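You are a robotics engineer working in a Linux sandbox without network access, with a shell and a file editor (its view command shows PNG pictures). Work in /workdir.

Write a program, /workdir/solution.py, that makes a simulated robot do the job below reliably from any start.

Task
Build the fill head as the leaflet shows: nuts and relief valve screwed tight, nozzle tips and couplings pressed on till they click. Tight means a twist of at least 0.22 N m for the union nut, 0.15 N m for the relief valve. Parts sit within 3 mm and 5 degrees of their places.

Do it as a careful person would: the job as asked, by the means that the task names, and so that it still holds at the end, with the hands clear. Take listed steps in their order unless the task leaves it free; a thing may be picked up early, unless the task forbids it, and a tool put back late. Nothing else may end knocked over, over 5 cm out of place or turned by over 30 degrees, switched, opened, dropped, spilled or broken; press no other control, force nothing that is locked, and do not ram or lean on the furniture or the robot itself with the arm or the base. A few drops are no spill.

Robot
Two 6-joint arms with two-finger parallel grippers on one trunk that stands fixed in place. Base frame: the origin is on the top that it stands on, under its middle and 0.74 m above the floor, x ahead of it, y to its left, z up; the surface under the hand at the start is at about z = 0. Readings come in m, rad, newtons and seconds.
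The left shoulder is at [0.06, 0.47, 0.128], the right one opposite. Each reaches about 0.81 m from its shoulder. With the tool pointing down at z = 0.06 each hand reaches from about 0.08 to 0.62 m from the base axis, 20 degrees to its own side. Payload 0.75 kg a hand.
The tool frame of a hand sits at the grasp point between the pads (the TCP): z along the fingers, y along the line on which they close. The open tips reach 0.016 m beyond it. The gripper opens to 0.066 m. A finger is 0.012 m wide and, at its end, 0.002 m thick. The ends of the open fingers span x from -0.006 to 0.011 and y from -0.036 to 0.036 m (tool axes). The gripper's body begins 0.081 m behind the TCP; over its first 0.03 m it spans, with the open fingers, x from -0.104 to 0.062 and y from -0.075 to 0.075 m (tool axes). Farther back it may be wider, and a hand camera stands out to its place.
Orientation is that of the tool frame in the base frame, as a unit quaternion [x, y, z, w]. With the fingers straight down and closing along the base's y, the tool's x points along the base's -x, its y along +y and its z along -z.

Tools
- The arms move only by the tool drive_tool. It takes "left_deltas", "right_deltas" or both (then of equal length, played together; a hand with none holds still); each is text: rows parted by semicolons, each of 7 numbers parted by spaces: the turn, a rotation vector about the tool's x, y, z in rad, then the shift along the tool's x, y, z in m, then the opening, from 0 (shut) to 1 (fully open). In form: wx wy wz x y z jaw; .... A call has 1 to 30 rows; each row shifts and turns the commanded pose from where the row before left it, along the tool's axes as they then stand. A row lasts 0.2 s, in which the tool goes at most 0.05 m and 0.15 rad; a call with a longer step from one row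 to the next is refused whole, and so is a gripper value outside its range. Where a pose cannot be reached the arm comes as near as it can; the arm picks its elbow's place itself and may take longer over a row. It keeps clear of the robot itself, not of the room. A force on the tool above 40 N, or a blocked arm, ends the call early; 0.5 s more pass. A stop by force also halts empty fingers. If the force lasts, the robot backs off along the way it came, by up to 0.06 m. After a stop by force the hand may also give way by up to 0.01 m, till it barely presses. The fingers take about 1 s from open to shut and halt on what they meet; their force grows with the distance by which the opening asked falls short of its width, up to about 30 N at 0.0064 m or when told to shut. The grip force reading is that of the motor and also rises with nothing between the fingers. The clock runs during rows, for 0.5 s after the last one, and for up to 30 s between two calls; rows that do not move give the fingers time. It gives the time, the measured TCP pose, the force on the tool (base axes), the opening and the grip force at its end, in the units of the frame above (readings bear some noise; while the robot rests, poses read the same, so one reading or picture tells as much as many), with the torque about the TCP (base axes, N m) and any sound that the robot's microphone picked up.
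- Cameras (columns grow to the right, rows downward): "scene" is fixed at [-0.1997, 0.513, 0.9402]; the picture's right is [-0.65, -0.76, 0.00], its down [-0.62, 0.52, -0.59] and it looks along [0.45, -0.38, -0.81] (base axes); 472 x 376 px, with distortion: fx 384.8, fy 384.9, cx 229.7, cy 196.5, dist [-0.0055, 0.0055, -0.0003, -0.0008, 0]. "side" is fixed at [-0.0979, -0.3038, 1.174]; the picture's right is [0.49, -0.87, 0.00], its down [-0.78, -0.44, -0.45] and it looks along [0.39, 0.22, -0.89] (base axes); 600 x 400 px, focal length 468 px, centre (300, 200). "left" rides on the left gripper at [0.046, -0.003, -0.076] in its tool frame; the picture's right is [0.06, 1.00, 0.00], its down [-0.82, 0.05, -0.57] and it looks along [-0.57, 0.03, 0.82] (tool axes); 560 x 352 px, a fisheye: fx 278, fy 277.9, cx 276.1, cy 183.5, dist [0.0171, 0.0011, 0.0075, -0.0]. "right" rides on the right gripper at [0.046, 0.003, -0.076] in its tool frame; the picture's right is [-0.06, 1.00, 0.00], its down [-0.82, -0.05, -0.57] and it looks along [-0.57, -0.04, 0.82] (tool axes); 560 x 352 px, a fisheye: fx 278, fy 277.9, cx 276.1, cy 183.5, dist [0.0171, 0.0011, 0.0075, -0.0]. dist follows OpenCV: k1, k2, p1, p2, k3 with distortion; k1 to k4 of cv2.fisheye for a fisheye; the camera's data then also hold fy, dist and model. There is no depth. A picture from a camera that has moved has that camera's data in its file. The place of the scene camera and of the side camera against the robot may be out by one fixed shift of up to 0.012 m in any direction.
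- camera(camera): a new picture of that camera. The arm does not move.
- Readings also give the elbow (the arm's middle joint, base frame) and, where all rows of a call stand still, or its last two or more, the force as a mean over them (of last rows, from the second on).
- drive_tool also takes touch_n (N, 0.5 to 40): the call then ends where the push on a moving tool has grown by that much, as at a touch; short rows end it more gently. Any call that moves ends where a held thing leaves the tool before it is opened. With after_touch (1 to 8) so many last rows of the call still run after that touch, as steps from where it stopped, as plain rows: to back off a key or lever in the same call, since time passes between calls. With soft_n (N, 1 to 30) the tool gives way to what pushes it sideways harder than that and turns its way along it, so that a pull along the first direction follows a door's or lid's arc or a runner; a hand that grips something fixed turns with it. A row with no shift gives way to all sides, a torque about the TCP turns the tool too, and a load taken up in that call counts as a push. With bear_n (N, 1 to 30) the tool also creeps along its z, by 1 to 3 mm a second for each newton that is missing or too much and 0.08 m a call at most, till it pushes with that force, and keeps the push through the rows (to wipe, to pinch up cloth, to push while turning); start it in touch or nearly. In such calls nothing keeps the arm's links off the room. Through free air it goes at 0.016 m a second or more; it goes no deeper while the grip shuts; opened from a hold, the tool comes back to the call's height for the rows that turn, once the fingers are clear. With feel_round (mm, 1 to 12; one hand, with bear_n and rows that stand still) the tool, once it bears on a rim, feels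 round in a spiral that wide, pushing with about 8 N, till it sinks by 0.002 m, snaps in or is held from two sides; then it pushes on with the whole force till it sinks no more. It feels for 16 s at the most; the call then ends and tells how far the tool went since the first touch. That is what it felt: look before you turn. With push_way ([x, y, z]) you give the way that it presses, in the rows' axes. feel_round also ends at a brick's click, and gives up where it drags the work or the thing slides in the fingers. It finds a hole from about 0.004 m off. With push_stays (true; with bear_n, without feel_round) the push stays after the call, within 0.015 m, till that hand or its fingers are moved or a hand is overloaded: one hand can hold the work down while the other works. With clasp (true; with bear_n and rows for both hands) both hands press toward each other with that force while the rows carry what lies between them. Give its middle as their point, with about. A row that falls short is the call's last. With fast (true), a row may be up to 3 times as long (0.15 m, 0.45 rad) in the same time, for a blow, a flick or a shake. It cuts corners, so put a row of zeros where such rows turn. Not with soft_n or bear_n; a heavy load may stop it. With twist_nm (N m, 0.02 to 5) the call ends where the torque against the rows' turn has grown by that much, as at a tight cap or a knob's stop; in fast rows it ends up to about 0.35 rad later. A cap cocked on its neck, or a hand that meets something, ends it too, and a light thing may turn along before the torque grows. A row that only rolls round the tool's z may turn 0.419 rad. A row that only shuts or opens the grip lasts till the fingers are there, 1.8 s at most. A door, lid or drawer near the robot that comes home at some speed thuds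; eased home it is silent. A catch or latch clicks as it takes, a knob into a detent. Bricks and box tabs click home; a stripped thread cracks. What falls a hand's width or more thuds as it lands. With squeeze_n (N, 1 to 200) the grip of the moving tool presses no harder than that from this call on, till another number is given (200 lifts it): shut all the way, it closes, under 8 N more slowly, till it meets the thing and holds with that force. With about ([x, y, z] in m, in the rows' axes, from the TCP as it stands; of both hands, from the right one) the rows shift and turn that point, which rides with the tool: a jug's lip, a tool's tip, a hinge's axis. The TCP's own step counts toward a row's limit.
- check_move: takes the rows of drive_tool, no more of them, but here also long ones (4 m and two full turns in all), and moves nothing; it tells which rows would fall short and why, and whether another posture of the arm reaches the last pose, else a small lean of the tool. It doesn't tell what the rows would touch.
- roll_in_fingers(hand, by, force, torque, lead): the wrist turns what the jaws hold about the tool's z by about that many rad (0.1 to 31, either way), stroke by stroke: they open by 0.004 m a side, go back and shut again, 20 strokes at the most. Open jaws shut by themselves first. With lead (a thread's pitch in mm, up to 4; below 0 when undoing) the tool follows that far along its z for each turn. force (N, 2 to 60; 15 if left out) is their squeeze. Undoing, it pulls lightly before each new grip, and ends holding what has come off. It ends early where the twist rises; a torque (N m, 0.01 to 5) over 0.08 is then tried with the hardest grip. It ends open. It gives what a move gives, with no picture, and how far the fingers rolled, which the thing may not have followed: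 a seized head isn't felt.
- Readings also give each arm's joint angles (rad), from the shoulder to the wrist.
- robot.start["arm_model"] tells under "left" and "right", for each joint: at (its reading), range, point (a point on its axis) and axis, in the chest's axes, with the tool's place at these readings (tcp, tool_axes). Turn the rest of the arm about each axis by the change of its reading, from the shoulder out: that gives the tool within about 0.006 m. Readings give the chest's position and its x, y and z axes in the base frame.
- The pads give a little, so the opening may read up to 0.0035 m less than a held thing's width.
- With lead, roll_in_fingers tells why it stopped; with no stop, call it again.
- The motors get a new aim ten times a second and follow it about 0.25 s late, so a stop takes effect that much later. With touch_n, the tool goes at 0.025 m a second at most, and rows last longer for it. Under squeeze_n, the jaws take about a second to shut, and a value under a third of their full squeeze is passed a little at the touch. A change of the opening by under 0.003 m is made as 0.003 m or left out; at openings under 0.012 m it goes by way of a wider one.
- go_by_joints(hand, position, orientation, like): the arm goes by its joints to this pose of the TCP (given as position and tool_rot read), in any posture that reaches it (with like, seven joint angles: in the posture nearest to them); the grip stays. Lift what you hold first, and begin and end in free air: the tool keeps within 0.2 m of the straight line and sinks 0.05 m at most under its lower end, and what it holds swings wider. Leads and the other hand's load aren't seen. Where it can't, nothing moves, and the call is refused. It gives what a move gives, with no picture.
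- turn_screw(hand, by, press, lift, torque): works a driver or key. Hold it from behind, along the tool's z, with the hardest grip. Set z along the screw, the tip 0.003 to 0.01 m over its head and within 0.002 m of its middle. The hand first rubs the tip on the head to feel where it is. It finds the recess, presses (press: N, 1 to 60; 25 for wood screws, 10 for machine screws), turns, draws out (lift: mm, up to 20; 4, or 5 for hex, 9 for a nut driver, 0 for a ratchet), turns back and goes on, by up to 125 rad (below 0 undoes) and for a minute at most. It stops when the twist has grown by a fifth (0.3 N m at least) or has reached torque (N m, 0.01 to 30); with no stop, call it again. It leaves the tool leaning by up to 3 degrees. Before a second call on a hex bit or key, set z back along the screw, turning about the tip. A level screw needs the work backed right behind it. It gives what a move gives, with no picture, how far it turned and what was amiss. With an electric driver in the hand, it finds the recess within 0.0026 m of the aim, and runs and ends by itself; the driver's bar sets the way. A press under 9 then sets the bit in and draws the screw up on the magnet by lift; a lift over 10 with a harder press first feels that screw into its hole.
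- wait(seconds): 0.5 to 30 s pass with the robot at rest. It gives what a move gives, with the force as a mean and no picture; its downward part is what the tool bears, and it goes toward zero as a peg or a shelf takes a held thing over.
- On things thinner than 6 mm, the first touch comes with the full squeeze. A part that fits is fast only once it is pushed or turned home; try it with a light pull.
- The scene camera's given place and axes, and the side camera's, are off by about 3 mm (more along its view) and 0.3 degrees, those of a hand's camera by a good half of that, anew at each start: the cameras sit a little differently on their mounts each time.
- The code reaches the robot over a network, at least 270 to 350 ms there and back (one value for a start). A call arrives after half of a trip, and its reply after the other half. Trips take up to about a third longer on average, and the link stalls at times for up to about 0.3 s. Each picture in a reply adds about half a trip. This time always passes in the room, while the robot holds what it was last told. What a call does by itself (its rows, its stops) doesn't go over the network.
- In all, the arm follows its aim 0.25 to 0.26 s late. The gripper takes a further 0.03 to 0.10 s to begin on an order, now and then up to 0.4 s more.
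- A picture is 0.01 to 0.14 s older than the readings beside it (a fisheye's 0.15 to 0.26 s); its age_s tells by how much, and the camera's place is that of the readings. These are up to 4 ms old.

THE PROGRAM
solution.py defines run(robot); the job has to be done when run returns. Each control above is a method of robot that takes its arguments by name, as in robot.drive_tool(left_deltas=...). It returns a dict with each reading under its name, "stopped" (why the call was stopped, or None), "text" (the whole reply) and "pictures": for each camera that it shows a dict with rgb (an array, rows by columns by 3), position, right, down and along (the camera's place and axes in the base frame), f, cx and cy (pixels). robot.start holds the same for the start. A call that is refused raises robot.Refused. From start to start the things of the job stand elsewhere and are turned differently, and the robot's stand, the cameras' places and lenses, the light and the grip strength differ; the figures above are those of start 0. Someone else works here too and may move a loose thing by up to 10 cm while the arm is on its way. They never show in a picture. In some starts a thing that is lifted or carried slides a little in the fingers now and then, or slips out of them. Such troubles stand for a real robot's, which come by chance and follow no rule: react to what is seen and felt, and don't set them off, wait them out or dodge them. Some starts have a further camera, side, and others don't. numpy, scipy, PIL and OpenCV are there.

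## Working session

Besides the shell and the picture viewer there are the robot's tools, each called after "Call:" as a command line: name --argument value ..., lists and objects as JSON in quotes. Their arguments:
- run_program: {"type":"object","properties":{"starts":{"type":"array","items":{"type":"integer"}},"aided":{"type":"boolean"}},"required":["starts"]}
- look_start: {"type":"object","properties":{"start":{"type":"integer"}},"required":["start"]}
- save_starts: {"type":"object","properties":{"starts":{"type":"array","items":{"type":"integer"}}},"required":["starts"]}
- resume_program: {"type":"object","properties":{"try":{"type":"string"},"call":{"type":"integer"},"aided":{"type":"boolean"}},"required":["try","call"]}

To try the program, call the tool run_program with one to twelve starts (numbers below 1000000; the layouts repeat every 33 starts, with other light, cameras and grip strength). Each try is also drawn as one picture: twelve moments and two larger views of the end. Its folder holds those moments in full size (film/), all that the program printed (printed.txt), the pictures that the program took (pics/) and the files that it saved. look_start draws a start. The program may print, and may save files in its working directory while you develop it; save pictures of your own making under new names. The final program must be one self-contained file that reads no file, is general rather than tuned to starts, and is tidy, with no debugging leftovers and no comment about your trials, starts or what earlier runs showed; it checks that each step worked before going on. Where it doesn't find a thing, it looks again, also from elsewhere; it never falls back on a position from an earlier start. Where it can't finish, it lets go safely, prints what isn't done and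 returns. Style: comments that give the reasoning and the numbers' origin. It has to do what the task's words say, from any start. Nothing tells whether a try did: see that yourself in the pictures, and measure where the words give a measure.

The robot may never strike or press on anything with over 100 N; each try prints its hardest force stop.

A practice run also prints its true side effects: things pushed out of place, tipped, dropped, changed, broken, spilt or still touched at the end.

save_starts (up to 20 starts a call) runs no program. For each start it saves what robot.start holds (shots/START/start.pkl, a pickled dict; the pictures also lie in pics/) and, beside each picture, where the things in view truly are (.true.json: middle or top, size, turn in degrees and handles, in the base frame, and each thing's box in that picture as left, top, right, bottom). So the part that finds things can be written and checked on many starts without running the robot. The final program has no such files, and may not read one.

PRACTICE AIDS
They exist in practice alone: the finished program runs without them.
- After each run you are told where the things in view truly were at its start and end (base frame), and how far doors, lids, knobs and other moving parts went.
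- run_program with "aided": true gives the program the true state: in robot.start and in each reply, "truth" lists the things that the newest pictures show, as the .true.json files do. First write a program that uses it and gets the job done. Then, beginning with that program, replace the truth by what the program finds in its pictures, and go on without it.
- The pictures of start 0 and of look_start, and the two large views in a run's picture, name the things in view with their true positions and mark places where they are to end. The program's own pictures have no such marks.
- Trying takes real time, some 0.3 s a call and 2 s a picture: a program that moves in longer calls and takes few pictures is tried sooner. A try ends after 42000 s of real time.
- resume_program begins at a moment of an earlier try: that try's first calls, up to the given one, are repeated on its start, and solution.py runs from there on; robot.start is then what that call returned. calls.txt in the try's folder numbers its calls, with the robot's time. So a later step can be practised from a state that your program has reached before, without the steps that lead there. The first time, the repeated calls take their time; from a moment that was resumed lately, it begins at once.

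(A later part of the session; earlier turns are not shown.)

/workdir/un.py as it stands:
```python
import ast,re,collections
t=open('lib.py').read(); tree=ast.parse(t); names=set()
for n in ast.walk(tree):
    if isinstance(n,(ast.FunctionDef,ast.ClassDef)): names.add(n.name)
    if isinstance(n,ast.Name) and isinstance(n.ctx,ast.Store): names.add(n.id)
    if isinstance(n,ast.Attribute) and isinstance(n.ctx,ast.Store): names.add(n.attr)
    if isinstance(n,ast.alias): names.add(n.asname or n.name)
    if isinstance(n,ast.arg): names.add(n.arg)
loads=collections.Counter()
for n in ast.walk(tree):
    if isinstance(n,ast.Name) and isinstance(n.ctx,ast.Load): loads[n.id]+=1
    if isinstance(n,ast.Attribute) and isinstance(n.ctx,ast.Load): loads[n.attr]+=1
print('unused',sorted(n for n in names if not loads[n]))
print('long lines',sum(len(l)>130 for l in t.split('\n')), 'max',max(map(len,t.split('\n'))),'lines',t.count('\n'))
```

```bash
cd /workdir; ls; cat build.sh; wc -l src/*.py
```

```text
D.pkl
__pycache__
a1.py
a10.py
a11.py
a12.py
a2.py
a3.py
a4.py
a5.py
a6.py
a7.py
a8.py
a9.py
base0.py
build.sh
bv.py
ck.py
cv.py
dev.py
dv.py
e1.py
e10.py
e11.py
e12.py
e13.py
e14.py
e15.py
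e16.py
e17.py
e18.py
e19.py
e2.py
e20.py
e21.py
e22.py
e23.py
e3.py
e4.py
e5.py
e6.py
e7.py
e8.py
e9.py
ed.py
ev.sh
fake.py
fitshape.py
fr.py
fv.py
kin0.py
lib.py
lv.py
off.py
old_press.py
ov.py
pf.py
pics
pl.py
poses.pkl
pq.py
pr.py
pu.py
py.py
pz.py
runs
seg.sh
shots
sk.py
sl.py
solution.py
src
src_053
st.py
start0
sv.py
sw.py
sz.py
t1.py
t10.py
t11.py
t12.py
t13.py
t14.py
t2.py
t20.py
t21.py
t22.py
t23.py
t24.py
t25.py
t26.py
t27.py
t28.py
t3.py
t30.py
t31.py
t32.py
t33.py
t34.py
t35.py
t36.py
t37.py
t38.py
t39.py
t4.py
t40.py
t41.py
t42.py
t43.py
t44.py
t45.py
t46.py
t47.py
t48.py
t49.py
t5.py
t50.py
t51.py
t52.py
t53.py
t54.py
t55.py
t56.py
t57.py
t58.py
t59.py
t6.py
t60.py
t61.py
t62.py
t63.py
t7.py
t8.py
t9.py
tl.py
tt.sh
un.py
util.py
v
x_base.py
x_close.py
x_dev.py
x_drop.py
x_e.py
x_h.py
x_probe.py
x_survey.py
x_tube.py
#!/bin/bash
# usage: build.sh [experiment.py]  -> solution.py (src + experiment) and lib.py (src only)
cd /workdir
python - "$@" <<'PY'
import glob,sys
t="\n\n".join(open(f).read().strip("\n")+"\n" for f in sorted(glob.glob("src/*.py")))
open("lib.py","w").write(t)
for f in sys.argv[1:]: t+="\n\n"+open(f).read()
open("solution.py","w").write(t)
PY
python -m py_compile solution.py
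   109 src/10_geometry.py
   127 src/20_shapes.py
   245 src/25_things.py
   199 src/30_camera.py
   230 src/35_plan.py
   306 src/40_arm.py
    91 src/45_space.py
   248 src/50_cell.py
   154 src/55_grasps.py
    99 src/58_ways.py
   189 src/60_hands.py
   172 src/65_fitting.py
   123 src/70_job.py
  2292 total
```

```bash
cd /workdir; ./build.sh x_dev.py; python un.py; cat src/65_fitting.py; cat src/70_job.py
```

```text
unused ['_']
long lines 0 max 129 lines 2308
# --------------------------------------------------------------------------
# Screwing and pressing.
# --------------------------------------------------------------------------

# Spins about a seat: a stroke goes from first to last, and at entry the hand comes and goes.
Swing = namedtuple("Swing", "arm grip first last entry opening")


class Fitter(Hands):
    def turned(self, seat, grip, spin, height):
        """The tool's pose with this grip on a seat's part, at this spin and this height over the seat."""
        return self.seat_pose(seat, height) @ frame(rot_z(spin)) @ invert(grip)

    def swing(self, seat):
        """The longest clockwise stroke that a hand can make round a seat at ease.

        The palm would meet a tube's top, so a nut is gripped aslant, and the next tubes end the stroke.
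        """
        kind, space, swings = seat.kind, Space(self.bodies([seat.part])), []
        opening, spins = kind.girth + 8 * MM, np.radians(np.arange(0, 720, 3))
        for arm, lean in product(self.arms, [0] if kind is VALVE else np.radians([-52, -45, -37, -30, 45, 52])):
            # Straight over a part and on the tool's own axis, the roll joint alone turns it.
            grip = shifted(grip_for(kind, Style(lean))[0], -PAD * X * (lean == 0))

            def clear(spin, height):
                q = arm.joints_for(self.turned(seat, grip, spin, height), False)
                return q is not None and strain(q) < 2 and space.gaps(arm, q, opening).min() > 3.5 * MM

            free = np.tile([clear(spin, 0) and clear(spin, seat.rest) for spin in spins[:len(spins) // 2]], 2)
            labels, count = label(free)
            for run in (spins[labels == k + 1] for k in range(count)):
                inside_out = sorted(run, key=lambda spin: abs(spin - run.mean()))
                entry = next((spin for spin in inside_out
                              if all(clear(spin, h) for h in np.linspace(0, seat.entry + 10 * MM, 5))), None)
                if entry is not None:
                    worst = max(strain(arm.joints_for(self.turned(seat, grip, spin, 0), False)) for spin in run)
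                    swings.append((np.ptp(run) / (1 + worst), Swing(arm, grip, run[-1], run[0], entry, opening)))
        if not swings:
            raise Trouble("no hand can turn the " + seat.name)
        return max(swings, key=lambda each: each[0])[1]

    def stroke(self, seat, swing, end, height, shut, row=0.13, **options):
        """Swing the hand round the seat to this spin, gripping or open, by this angle a row. Gives the angle."""
        arm, middle = swing.arm, (swing.first + swing.last) / 2

        def spin():
            return middle + wrap(heading((arm.tool(arm.aim) @ swing.grip)[:3, 0]) - middle)

        start = spin()
        path = [arm.joints_for(self.turned(seat, swing.grip, each, height))
                for each in np.linspace(start, end, 2 + int(abs(end - start) / row))[1:]]
        arm.jaw = 0 if shut else swing.opening / FULL_OPENING
        arm.follow([q for q in path if q is not None], free=not shut, squeeze_n=FULL_SQUEEZE, **options)
        return start - spin()

    def screw(self, seat):
        """Turn the part stroke by stroke until it is down on its seat and resists with its twist and more."""
        swing = self.swing(seat)
        arm, height = swing.arm, seat.rest
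        self.open_to(arm, swing.opening)
        self.go_to(arm, self.turned(seat, swing.grip, swing.entry, seat.entry + 10 * MM))
        for level in (height + 15 * MM, height):
            self.sight_manifold(arm)
            self.glide(arm, self.turned(seat, swing.grip, swing.entry, level))
        turned, seen_at, met, tight = 0, -np.inf, False, False
        try:
            while not tight:
                self.stroke(seat, swing, swing.first, height, False)
                if turned - seen_at > 2 or met:
                    height, seen_at = np.clip(self.gauge(arm, seat), 0, seat.rest), turned
                # Both threads take three turns and a bit; five leave room for slipping.
                if turned > 5 * 2 * np.pi:
                    raise Trouble("the " + seat.name + " doesn't get tight")
                arm.home_in(self.turned(seat, swing.grip, swing.first, height), PAD, 1.5 * MM)
                # After a stop at speed the hand swings back and may loosen the part, so the last strokes creep.
                # They fit in one call, since each call counts the twist from its own start.
                end, row = (max(swing.last, swing.first - 0.65), 0.025) if met else (swing.last, 0.13)
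                angle = self.stroke(seat, swing, end, height - 1 * MM, True, row, twist_nm=seat.twist + 0.04)
                resisted = "torque" in (arm.reply["stopped"] or "")
                # A tight part stops such a stroke at once.
                turned, met, tight = turned + angle, met or resisted, met and resisted and angle < 0.4
            # The stop is only good to about 0.1 N m. For a margin the stroke goes on till the pads slip, at about 0.5 N m.
            self.stroke(seat, swing, end, height - 1 * MM, True, 0.05)
        finally:
            self.stroke(seat, swing, swing.entry, height, False)
        self.back_out(arm)

    def push(self, arm, seat, home, point):
        """Press down with a point of the tool, harder and harder, till the part has clicked and is home.

        home is the tool's pose with the part seated. The joints are sent ahead by what they will
        give, so the push stays straight; it ends at the robot's own stop of 40 N.
        """
        enough, start, lasting = 24 if seat.clicked else 42, arm.miss(home, point), np.zeros(2)
        for force in range(6, 43, 3):
            miss, q = arm.miss(home, point), arm.joints_for(shifted(arm.tool(), -1 * MM * Z))
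            if arm.clicked:     # the click comes up to 3 mm short of home
                enough = min(enough, max(force + 3, 24))
            if force > enough or q is None or miss[2] > 3 * MM:
                break
            # A drift would cock the part. Shoulder and elbow stick under load, so it is undone by a force, not by a new aim.
            give, drift = arm.yielding(q, point), (miss - start)[:2]
            lasting = np.clip(lasting + 0.6 * drift, -6 * MM, 6 * MM)
            sideways = np.linalg.solve((give.T * STIFFNESS @ give)[:2, :2], drift + lasting)
            # A joint's friction acts against the load while the part sticks, and against the way down once it moves.
            arm.aim, arm.direction = q, (np.sign(q - arm.q) - np.sign(give[:, 2])) / 2
            if not arm.follow([q], free=False, load=give @ np.r_[sideways, -force]):
                break
        self.glide(arm, shifted(home, -arm.miss(home, point)[2] * Z), free=False)
        seat.clicked |= arm.clicked

    def best_hold(self, seat, rise, lean_cost=0):
        """The best hold on a seat's part from which the hand can rise this far; another one next time."""
        station = self.seat_station(seat, Space(self.bodies([seat.part])), rise)
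        holds = [hold for how in product(self.arms, STYLES) if (hold := station.hold(*how))]
        if not holds:
            raise Trouble("no hand can get at the " + seat.name)
        hold = min(holds, key=lambda hold: hold.cost + lean_cost * abs(hold.style.lean))
        self.failures[seat.kind, hold.arm, hold.style] += 0.2
        return hold

    def press(self, seat):
        """Press a part home with the fingertips on its shoulder, where they can't slide off it."""
        kind, tips = seat.kind, PAD + 6 * MM * Z
        hold = self.best_hold(seat, seat.rest + kind.length - kind.waist + 24 * MM, 10)
        arm, home = hold.arm, shifted(hold.tool, self.seat_pose(seat, kind.shoulder)[:3, 3] - apply(hold.tool, tips))
        near = shifted(home, (seat.rest + kind.length - kind.shoulder + 3 * MM) * Z)
        self.open_to(arm, 12 * MM)
        self.go_to(arm, shifted(near, 15 * MM * Z))
        for _ in range(2):
            self.sight_manifold(arm)
            self.glide(arm, near)
        arm.home_in(near, tips)
        arm.clicked = False
        self.glide(arm, shifted(home, seat.rest * Z), step=7 * MM, free=False)
        self.push(arm, seat, home, tips)
        self.back_out(arm)
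        if seat.clicked:
            seat.part.pose = self.seat_pose(seat)
        if not self.inspect(seat):
            raise Trouble("the " + seat.name + " has come off")

    def perched(self, seat, view):
        """A list of the part, if any, that this picture shows stuck on top of what it should go on."""
        covariance, fits = spread(0.15, 0.15, 0.01, 1.5 * MM, 1.5 * MM, 3 * MM), []
        # It hangs on the very top or on the shoulder below a tube's spigot.
        for depth, tilt, azimuth in product((2 * MM, 12 * MM), (0.25, 0.55), np.arange(6) * np.pi / 3):
            pose = self.seat_pose(seat, max(seat.entry - depth, seat.rest)) @ frame(rot_z(azimuth) @ rot_y(tilt))
            fits.append(Fit(view, invert(view.pose) @ pose, covariance, seat.kind.edges))
        best = max(fits, key=lambda fit: fit.quality)
        pose = view.pose @ best.pose
        askew = pose[2, 2] < np.cos(0.15) or (pose - self.seat_pose(seat, seat.rest))[2, 3] > 20 * MM
        return [Part(seat.kind, pose)] if askew and best.matched >= 20 and best.quality > 0.55 else []

    def inspect(self, seat):
        """Whether a look from close by shows a part on this seat."""
        rise = seat.entry + 30 * MM
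        hold = self.best_hold(seat, rise)
        seat.part = seat.part or Part(seat.kind, self.seat_pose(seat, seat.rest), "fitted")
        self.open_to(hold.arm, hold.opening)
        self.go_to(hold.arm, shifted(hold.tool, rise * Z))
        view = self.sight_manifold(hold.arm)
        self.glide(hold.arm, shifted(hold.tool, 10 * MM * Z))
        try:
            self.gauge(hold.arm, seat)
        except Trouble:
            seat.part.state, seat.part = "lost", None
            self.parts += self.perched(seat, view) if seat.kind is not TUBE else []
        self.back_out(hold.arm)
        if seat.part and seat.part not in self.parts:
            self.parts.append(seat.part)
        return seat.part is not None
# --------------------------------------------------------------------------
# The job.
# --------------------------------------------------------------------------

class Job(Fitter):
    ATTEMPTS = 8

    def get_ready(self):
        for arm in self.arms:
            arm.synchronise()
        for arm in self.arms:
            self.park(self.other(arm))
            self.calibrate(arm)
        self.survey()

    def bring(self, seat):
        """Bring a part to the seat, planning anew wherever it has been set down on the way."""
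        for _ in range(8):
            part, (_, start, take, goal, give) = self.next_leg(seat)
            try:
                self.take(part, take, start.rise)
                if goal.seat is seat:
                    return self.fit(give, goal)
                self.put_down(give, goal)
            except Trouble:
                self.failures[part.shape, take.arm, take.style] += 1
                raise
        raise Trouble("the " + seat.kind.name + " gets no nearer to its seat")

    def fit(self, hold, station):
        arm, seat = hold.arm, station.seat
        arm.clicked = seat.clicked = False
        self.insert(hold, station)
        if seat.pressed:
            self.push(arm, seat, self.over(hold, 0), arm.grip[:3, 3])
        seat.part = self.let_go(hold, "fitted")
        if seat.pressed:    # the pads may have slid down the part, and would hide it
            seat.part.pose = self.seat_pose(seat, seat.rest * (not seat.clicked))
            self.glide(arm, self.over(hold, 10 * MM))
        self.gauge(arm, seat)
        self.back_out(arm)

    def step(self, seat):
        if not seat.part:
            self.bring(seat)
        if seat.twist:
            self.screw(seat)
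        elif seat.pressed and (not seat.clicked or self.seat_height(seat) > 1.5 * MM):
            self.press(seat)
        # Heights are gauged to about 0.5 mm, and the task allows 3 mm.
        if self.seat_height(seat) > 2 * MM:
            raise Trouble("the " + seat.name + " is stuck above its seat")
        seat.part.pose, seat.done = self.seat_pose(seat), True

    def clear_hands(self):
        """Get both hands out of the work and empty, setting down what they hold."""
        for arm in self.arms:
            self.back_out(arm)
            if arm.held:
                style = arm.style if arm.style.share else Style(np.arctan2(arm.grip[0, 2], -arm.grip[2, 2]))
                stops = self.stops(arm.held, Space(self.bodies([arm.held])), [*arm.held.shape.rests, 0])
                stops = (stop for stop in stops if stop.hold(arm, style))
                # A place that has come to nothing is passed over the next time.
                stop = next(islice(stops, self.failures[arm.held], None), None)
                self.failures[arm.held] += 1
                if not stop:
                    raise Trouble("no place to set the " + arm.held.shape.name + " down")
                self.put_down(stop.hold(arm, style), stop)

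    def recover(self, seat):
        """Find out how things stand after a step has gone wrong."""
        self.clear_hands()
        self.gone += [part for part in self.parts if part.state == "lost"]
        self.parts = [part for part in self.parts if part.state != "lost"]
        if not (seat.begun and (seat.part or seat.kind in self.missing()) and self.inspect(seat)):
            seat.begun = False
            self.survey()

    def assemble(self):
        for seat in self.seats:
            for attempt in range(self.ATTEMPTS):
                try:
                    if attempt:
                        self.recover(seat)
                    self.step(seat)
                    break
                except Trouble as trouble:
                    print(f"{seat.name}: {trouble}")
            else:
                return

    def release(self, arm):
        """With no place to bring a part to, lower it where the hand is till it bears, and let go."""
        if arm.held:
            tool = arm.above = arm.tool()
            lowest = apply(tool @ arm.grip, arm.held.shape.skin)[:, 2].min()
            hold = Hold(0, arm, arm.style, arm.grip, shifted(tool, -lowest * Z), arm.width, arm.width + 8 * MM)
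            self.sink(hold, 0)
            self.let_go(hold, "lost")

    def finish(self):
        for attempt in range(4):
            try:
                for arm in self.arms if attempt > 1 else ():
                    self.release(arm)
                self.clear_hands()
                for arm in self.arms:
                    self.park(arm)
                return
            except Trouble as trouble:
                print(trouble)


def run(robot):
    job = Job(robot)
    try:
        job.get_ready()
        job.assemble()
    except (Trouble, robot.Refused) as trouble:
        print(trouble)
    job.finish()
    left = [seat.name for seat in job.seats if not seat.done]
    print("Not done: " + ", ".join(left) if left else "The fill head is complete.")
```

```bash
cd /workdir; cat src/60_hands.py; diff -r src src_053; df -h /workdir | tail -1; du -sh runs
```

```text
# --------------------------------------------------------------------------
# Taking parts up and setting them down.
# --------------------------------------------------------------------------

FULL_SQUEEZE = 200
# A free hand stays up to 5 mm above its aim. Aimed this far below, it bears with about 12 N.
BEARING = 7.5 * MM


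class Hands(Planner):
    def line(self, arm, start, end):
        """The joints along a straight move of the tool; None if some of it is out of reach."""
        move = to_twist(invert(start) @ end)
        count = 1 + int(norm(move[3:]) / (20 * MM) + norm(move[:3]) / 0.2)
        path = [arm.joints_for(start @ from_twist(move * (k + 1) / count)) for k in range(count)]
        return None if any(q is None for q in path) else path

    def glide(self, arm, end, step=12 * MM, **options):
        path = self.line(arm, arm.tool(arm.aim), end)
        if path is None:
            raise Trouble("out of the " + arm.side + " arm's reach")
        return arm.follow(path, step=step, **options)

    def go_to(self, arm, tool):
        q = arm.joints_for(tool)
        if q is None:
            raise Trouble("out of the " + arm.side + " arm's reach")
        self.park(self.other(arm))
        self.travel(arm, q)
        arm.above = tool

    def open_to(self, arm, opening):
        """Have the fingers open this wide before the next move, and whenever they have to back out."""
        arm.opening, arm.jaw = opening, opening / FULL_OPENING

    def back_out(self, arm):
        """Go straight up to the height from which the hand came down."""
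        if not arm.held and arm.width < arm.opening - 2 * MM:
            arm.set_jaw(arm.opening)
        if arm.above is not None:
            above, arm.above, tool = arm.above, None, arm.tool()
            straight = shifted(tool, max(above[2, 3] - tool[2, 3], 0) * Z)
            self.glide(arm, straight if self.line(arm, tool, straight) else above)

    def sight_held(self, arm, view, doubt=0.1):
        """Fit the held part in the picture: firm in the pads, sunk in them by its weight, or swung round.

        doubt is 1 for a new grip. A small part's distance and lean show only weakly, so a slip
        is believed only if it explains clearly more of the picture.
        """
        kind, carry = arm.held.shape, carry_over(invert(arm.grip) @ frame(at=PAD))
        fingers = [Body(hull, frame()) for hull in hand_hulls(round(arm.width / MM) + 2)[:2]]
        edges = unhidden(lambda eye: kind.edges(eye, kind is TUBE), arm.grip, fingers, 0.3 * MM)
        # Behind a tube's flange, a port's bright rim would be taken for it.
        mask = view.without(view.lit, view.cover([body.skin() for body in self.plate if body.shape is PORT and kind is TUBE]))
        play = spread(0.012, 0.02, 0.012, 1.2 * MM, 0.4 * MM, 1.2 * MM)
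        down = np.r_[0, 0, 0, arm.tool()[2, :3] * [8 * MM, 0, 8 * MM]]
        spreads = doubt ** 2 * play, play / 4 + np.outer(down, down), spread(0.01, 0.15, 0.01, 4 * MM, 0.3 * MM, 4 * MM)
        firm, sunk, swung = (Fit(view, invert(view.mount) @ arm.grip, carry @ each @ carry.T, edges, mask) for each in spreads)
        slid = swung if swung.quality > sunk.quality + 0.05 else sunk
        if slid.quality > firm.quality + 0.15 and slid.share > 0.4:
            arm.grip = view.mount @ slid.pose
        elif doubt == 1 and firm.share > 0.5:
            arm.grip = view.mount @ firm.pose

    def take(self, part, hold, rise):
        arm, kind, expected = hold.arm, part.shape, part.pose
        self.open_to(arm, hold.opening)
        self.go_to(arm, shifted(hold.tool, rise * Z))
        self.sight_loose(arm, part, 2.5 * MM)
        # The hand follows the part's shift and, if it lies on its side, its turn.
        waists = [apply(pose, kind.waist * Z) for pose in (expected, part.pose)]
        turn = (heading(part.pose[:3, 2]) - heading(expected[:3, 2])) * (abs(expected[2, 2]) < 0.9)
        tool = frame(rot_z(turn), waists[1]) @ frame(at=-waists[0]) @ hold.tool
        # Fingertips that bear on the table would jam as they shut: they stay over it, and ease off if they touch.
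        tool = shifted(tool, max(1.5 * MM - apply(tool, finger_corners(0, 1))[:, 2].min(), 0) * Z)
        self.glide(arm, shifted(tool, 4 * MM * Z))
        arm.home_in(shifted(tool, 4 * MM * Z), within=0.8 * MM)
        free = min(arm.thrust, 6)
        self.glide(arm, tool, free=False)
        if arm.thrust > free + 10:
            tool = shifted(tool, -arm.miss(tool)[2] * Z)
            self.glide(arm, tool, free=False)
        arm.set_jaw(0, squeeze_n=FULL_SQUEEZE)
        # The pads give by up to 3.5 mm. A part that is pinched askew may swing round to any width.
        if not (3 * MM if hold.style.share else hold.width - 4.5 * MM) < arm.width < hold.width + 1.5 * MM:
            part.state = "lost"
            raise Trouble("the fingers didn't close on the " + kind.name)
        arm.held, arm.style, part.state = part, hold.style, "held"
        arm.grip = invert(arm.tool()) @ tool @ hold.grip
        arm.grip[1, 3] = hold.grip[1, 3]
        self.glide(arm, shifted(tool, rise * Z))
        self.sight_held(arm, arm.look(), 1)

    def over(self, hold, height):
        """The tool's pose that has the held part at this height over where the hold was to put it."""
        grip = hold.arm.grip
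        swing = Rotation.align_vectors([grip[:3, 2]], [hold.grip[:3, 2]])[0].as_matrix()
        return shifted(hold.tool @ hold.grip, height * Z) @ invert(frame(swing @ hold.grip[:3, :3], grip[:3, 3]))

    def height(self, hold, q=None):
        """How far the held part's foot is over where the hold was to put it."""
        return (hold.arm.tool(q) @ hold.arm.grip - hold.tool @ hold.grip)[2, 3]

    def hover(self, hold, height, aside=0):
        """Bring the held part's foot right over its place, by the manifold in the hand's pictures."""
        arm = hold.arm
        self.glide(arm, shifted(self.over(hold, height), aside))
        for _ in range(3):
            self.sight_held(arm, self.sight_manifold(arm))
            tool = shifted(self.over(hold, height), aside)
            miss = norm(arm.miss(tool, arm.grip[:3, 3])[:2])
            arm.home_in(tool, arm.grip[:3, 3])
            if miss < 1.5 * MM:
                break

    def sink(self, hold, height, aside=0):
        """Go down step by step, till the part's foot is at this height or bears on something."""
        arm, top, free = hold.arm, self.height(hold), max(hold.arm.thrust, 3)
        while (now := self.height(hold)) > height + 1 * MM:
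            # Rims come near the start and the end of the way; between them it is quicker.
            stride = np.clip(min(top - now - 20 * MM, now - height - 20 * MM), 0, 25 * MM)
            aim = max(now - BEARING - stride, height - 0.5 * BEARING)
            if not self.glide(arm, shifted(self.over(hold, aim), aside), step=7 * MM, free=False):
                break
            # Pushed hard against a rim, a part would creep on by sliding between the pads.
            if now - self.height(hold) < (2.5 if arm.thrust > free + 11 else 0.7) * MM:
                break

    def gauge(self, arm, seat):
        """How high a part stands over its seat, by a picture from close by."""
        part, view = seat.part, self.sight_manifold(arm)
        pose = self.seat_pose(seat, self.seat_height(seat))
        near = [b for b in self.bodies([part, *self.plate]) if b.distance(part.middle()[None])[0] < 0.12]
        fit = Fit(view, invert(view.pose) @ pose, spread(0.02, 0.02, 0.01, 0.7 * MM, 0.7 * MM, 3 * MM),
                  unhidden(part.shape.edges, pose, near))
        # A tube that topples between the fingers stays on the same line in the picture, so more of it has to fit.
        if fit.share < (0.57 if seat.kind is TUBE else 0.4):
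            raise Trouble("the " + seat.name + " isn't seen on its seat")
        part.pose = view.pose @ fit.pose
        return self.seat_height(seat)

    def seat_height(self, seat):
        return (seat.part.pose - self.seat_pose(seat))[2, 3]

    def let_go(self, hold, state):
        arm, part = hold.arm, hold.arm.held
        part.pose, part.state, arm.held = arm.tool() @ arm.grip, state, None
        arm.opening = hold.opening
        arm.set_jaw(hold.opening)
        return part

    def lay_down(self, hold, station):
        arm = hold.arm
        self.go_to(arm, self.over(hold, station.rise))
        self.sight_held(arm, self.sight_manifold(arm))
        self.glide(arm, self.over(hold, 4 * MM))
        self.sink(hold, -1 * MM)
        part = self.let_go(hold, "loose")
        self.back_out(arm)
        part.pose = station.pose
        self.sight_loose(arm, part, 4 * MM)

    def insert(self, hold, station):
        """Bring the held part down on its seat, as far as it goes without force."""
        arm, seat = hold.arm, station.seat
        floor = (self.seat_pose(seat) - station.pose)[2, 3]
        self.go_to(arm, self.over(hold, station.rise))
        seat.begun = True
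        # The chamfers catch a part from about 1.7 mm off; failing that, places round about are tried.
        for attempt, radius in enumerate([0] * 2 + [1.3 * MM] * 3 + [2.4 * MM] * 5):
            aside = rot_z(attempt * 2.4) @ X * radius
            self.hover(hold, floor + seat.entry + 5 * MM, aside)
            self.sink(hold, max(floor + seat.rest, 0), aside)
            # It is on if it has come down nearer to where it rests than to where it enters.
            if self.height(hold) < floor + seat.rest + np.clip((seat.entry - seat.rest) / 2, 3 * MM, 5 * MM):
                return
            # Bearing on the rim may have shifted it in the fingers.
            self.glide(arm, self.over(hold, floor + seat.entry + 5 * MM))
            self.sight_held(arm, arm.look(), 1)
        raise Trouble("the " + seat.name + " doesn't go on")

    def put_down(self, hold, station):
        """Leave the held part at a stop."""
        if not station.seat:
            return self.lay_down(hold, station)
        self.insert(hold, station)
        self.let_go(hold, "loose").pose = station.pose
        self.back_out(hold.arm)
diff -r src/40_arm.py src_053/40_arm.py
202,204c202,204
<         """How far (rad) each joint gives when this point of the tool pushes with one newton along x, y or z."""
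<         places = [apply(self.forward(q + 1e-5 * e), point) for e in np.eye(6)]
<         return (places - apply(self.forward(q), point)) / 1e-5 / STIFFNESS[:, None]
---
>         """How far (rad) the joints give when this point of the tool presses down with one newton."""
>         heights = [apply(self.forward(q + 1e-5 * e), point)[2] for e in np.eye(6)]
>         return (apply(self.forward(q), point)[2] - heights) / 1e-5 / STIFFNESS
diff -r src/65_fitting.py src_053/65_fitting.py
94c94
<         enough, start, lasting = 24 if seat.clicked else 42, arm.miss(home, point), np.zeros(2)
---
>         enough, start, aside = 24 if seat.clicked else 42, arm.miss(home, point), np.zeros(3)
96c96,99
<             miss, q = arm.miss(home, point), arm.joints_for(shifted(arm.tool(), -1 * MM * Z))
---
>             # What the hand has drifted sideways all the same is steered against.
>             miss = arm.miss(home, point)
>             height, aside = -miss[2], np.clip(aside + 0.6 * (miss - start) * [1, 1, 0], -6 * MM, 6 * MM)
>             q = arm.joints_for(shifted(home, aside + (height - 1 * MM) * Z))
99c102
<             if force > enough or q is None or miss[2] > 3 * MM:
---
>             if force > enough or q is None or height < -3 * MM:
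101,104d103
<             # A drift would cock the part. Shoulder and elbow stick under load, so it is undone by a force, not by a new aim.
<             give, drift = arm.yielding(q, point), (miss - start)[:2]
<             lasting = np.clip(lasting + 0.6 * drift, -6 * MM, 6 * MM)
<             sideways = np.linalg.solve((give.T * STIFFNESS @ give)[:2, :2], drift + lasting)
106,107c105,107
<             arm.aim, arm.direction = q, (np.sign(q - arm.q) - np.sign(give[:, 2])) / 2
<             if not arm.follow([q], free=False, load=give @ np.r_[sideways, -force]):
---
>             give, down = arm.yielding(q, point), arm.joints_for(shifted(home, aside + (height - 2 * MM) * Z))
>             arm.aim, arm.direction = q, (np.sign(give) + np.sign(give if down is None else down - q)) / 2
>             if not arm.follow([q], free=False, load=force * give):
/dev/vda        252G  4.8G   77G   6% /
3.1G	runs
```

```bash
cd /workdir; cat ev.sh; cat ck.py; tail -30 x_dev.py
```

```text
#!/bin/bash
# ev.sh RUN [pattern]: events only
grep -E "^(${2:-TROUBLE|DONE|STOCK|WAY|SWING|PUSH|INSPECT|GAUGE})" /workdir/runs/$1/trace.txt | sed -E 's/ +/ /g; s/\[ /[/g' | cut -c1-${W:-150}
# per run: pressed seats' last PUSH state and last gauge; screwed seats' last gauge; bells' last gauge
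import sys,re,glob,collections
import numpy as np
H=collections.defaultdict(list); AX=collections.defaultdict(list)
for f in sorted(sum((glob.glob('runs/%s*/trace.txt'%p) for p in sys.argv[1:]),[])):
    push=[];g=None;heard=[]
    for l in open(f):
        if l.startswith('PUSH'): push.append('True' in l)
        if l.startswith('GAUGE'): g=[float(x) for x in re.findall(r'-?\d+\.\d*',l)]
        if 'heard' in l: heard.append(re.search(r'heard:[^\n]{0,30}',l).group(0).strip())
        if l.startswith('DONE'):
            name=' '.join(l.split()[1:3])
            if g: H[name].append(g[2]); AX[name].append(np.hypot(*g[3:5]))
            if push and (not push[-1] or len(push)>1): print(f.split('/')[1],l.strip()[:30],push,g,heard)
            elif [h for h in heard if 'snap' not in h]: print(f.split('/')[1],l.strip()[:30],heard)
            push=[];g=None;heard=[]
for k in H: print(k,len(H[k]),'h %.1f +- %.1f [%.1f %.1f]'%(np.mean(H[k]),np.std(H[k]),min(H[k]),max(H[k])),'ax max %.1f'%max(AX[k]))
wrap_method(Job, 'push', after=lambda c, r, *a: tr('PUSH clicked', a[1].clicked))
wrap_method(Job, 'inspect', after=lambda c, r, *a: tr('INSPECT', r))
wrap_method(Job, 'sink', after=lambda c, r, hold, h, *a: tr('SINK', hold.arm.held.shape.name, '%.1f of %.1f F%.0f' % (c.height(hold) * 1e3, h * 1e3, hold.arm.thrust)))
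JOBS = []
wrap_method(Job, '__init__', after=lambda c, r, robot: JOBS.append(c))
_trouble = Trouble.__init__
def _logged_trouble(self, text):
    import sys; f = sys._getframe(1); names = []
    while f and len(names) < 9:
        if f.f_code.co_name not in ('g', '_logged_send', '_logged_gauge'): names.append(f.f_code.co_name)
        f = f.f_back
    _trouble(self, text); tr('TROUBLE', text, '<', ' '.join(names[:5]))
Trouble.__init__ = _logged_trouble
_run = run
def run(robot):
    try: _run(Proxy(robot))
    finally: dump(JOBS[0])
def resumed(robot, run, n, seats=None, recover=False):
    job = restore(Proxy(robot), run, n); everything = job.seats
    try:
        todo = [job.seats[i] for i in seats] if seats else [s for s in job.seats if not s.done]
        for seat in todo:
            for attempt in range(4):
                try:
                    if attempt or recover: job.recover(seat); recover = False
                    job.step(seat); break
                except Trouble as e: print(seat.name, e)
            else: break
        job.finish()
    finally: dump(job)
```

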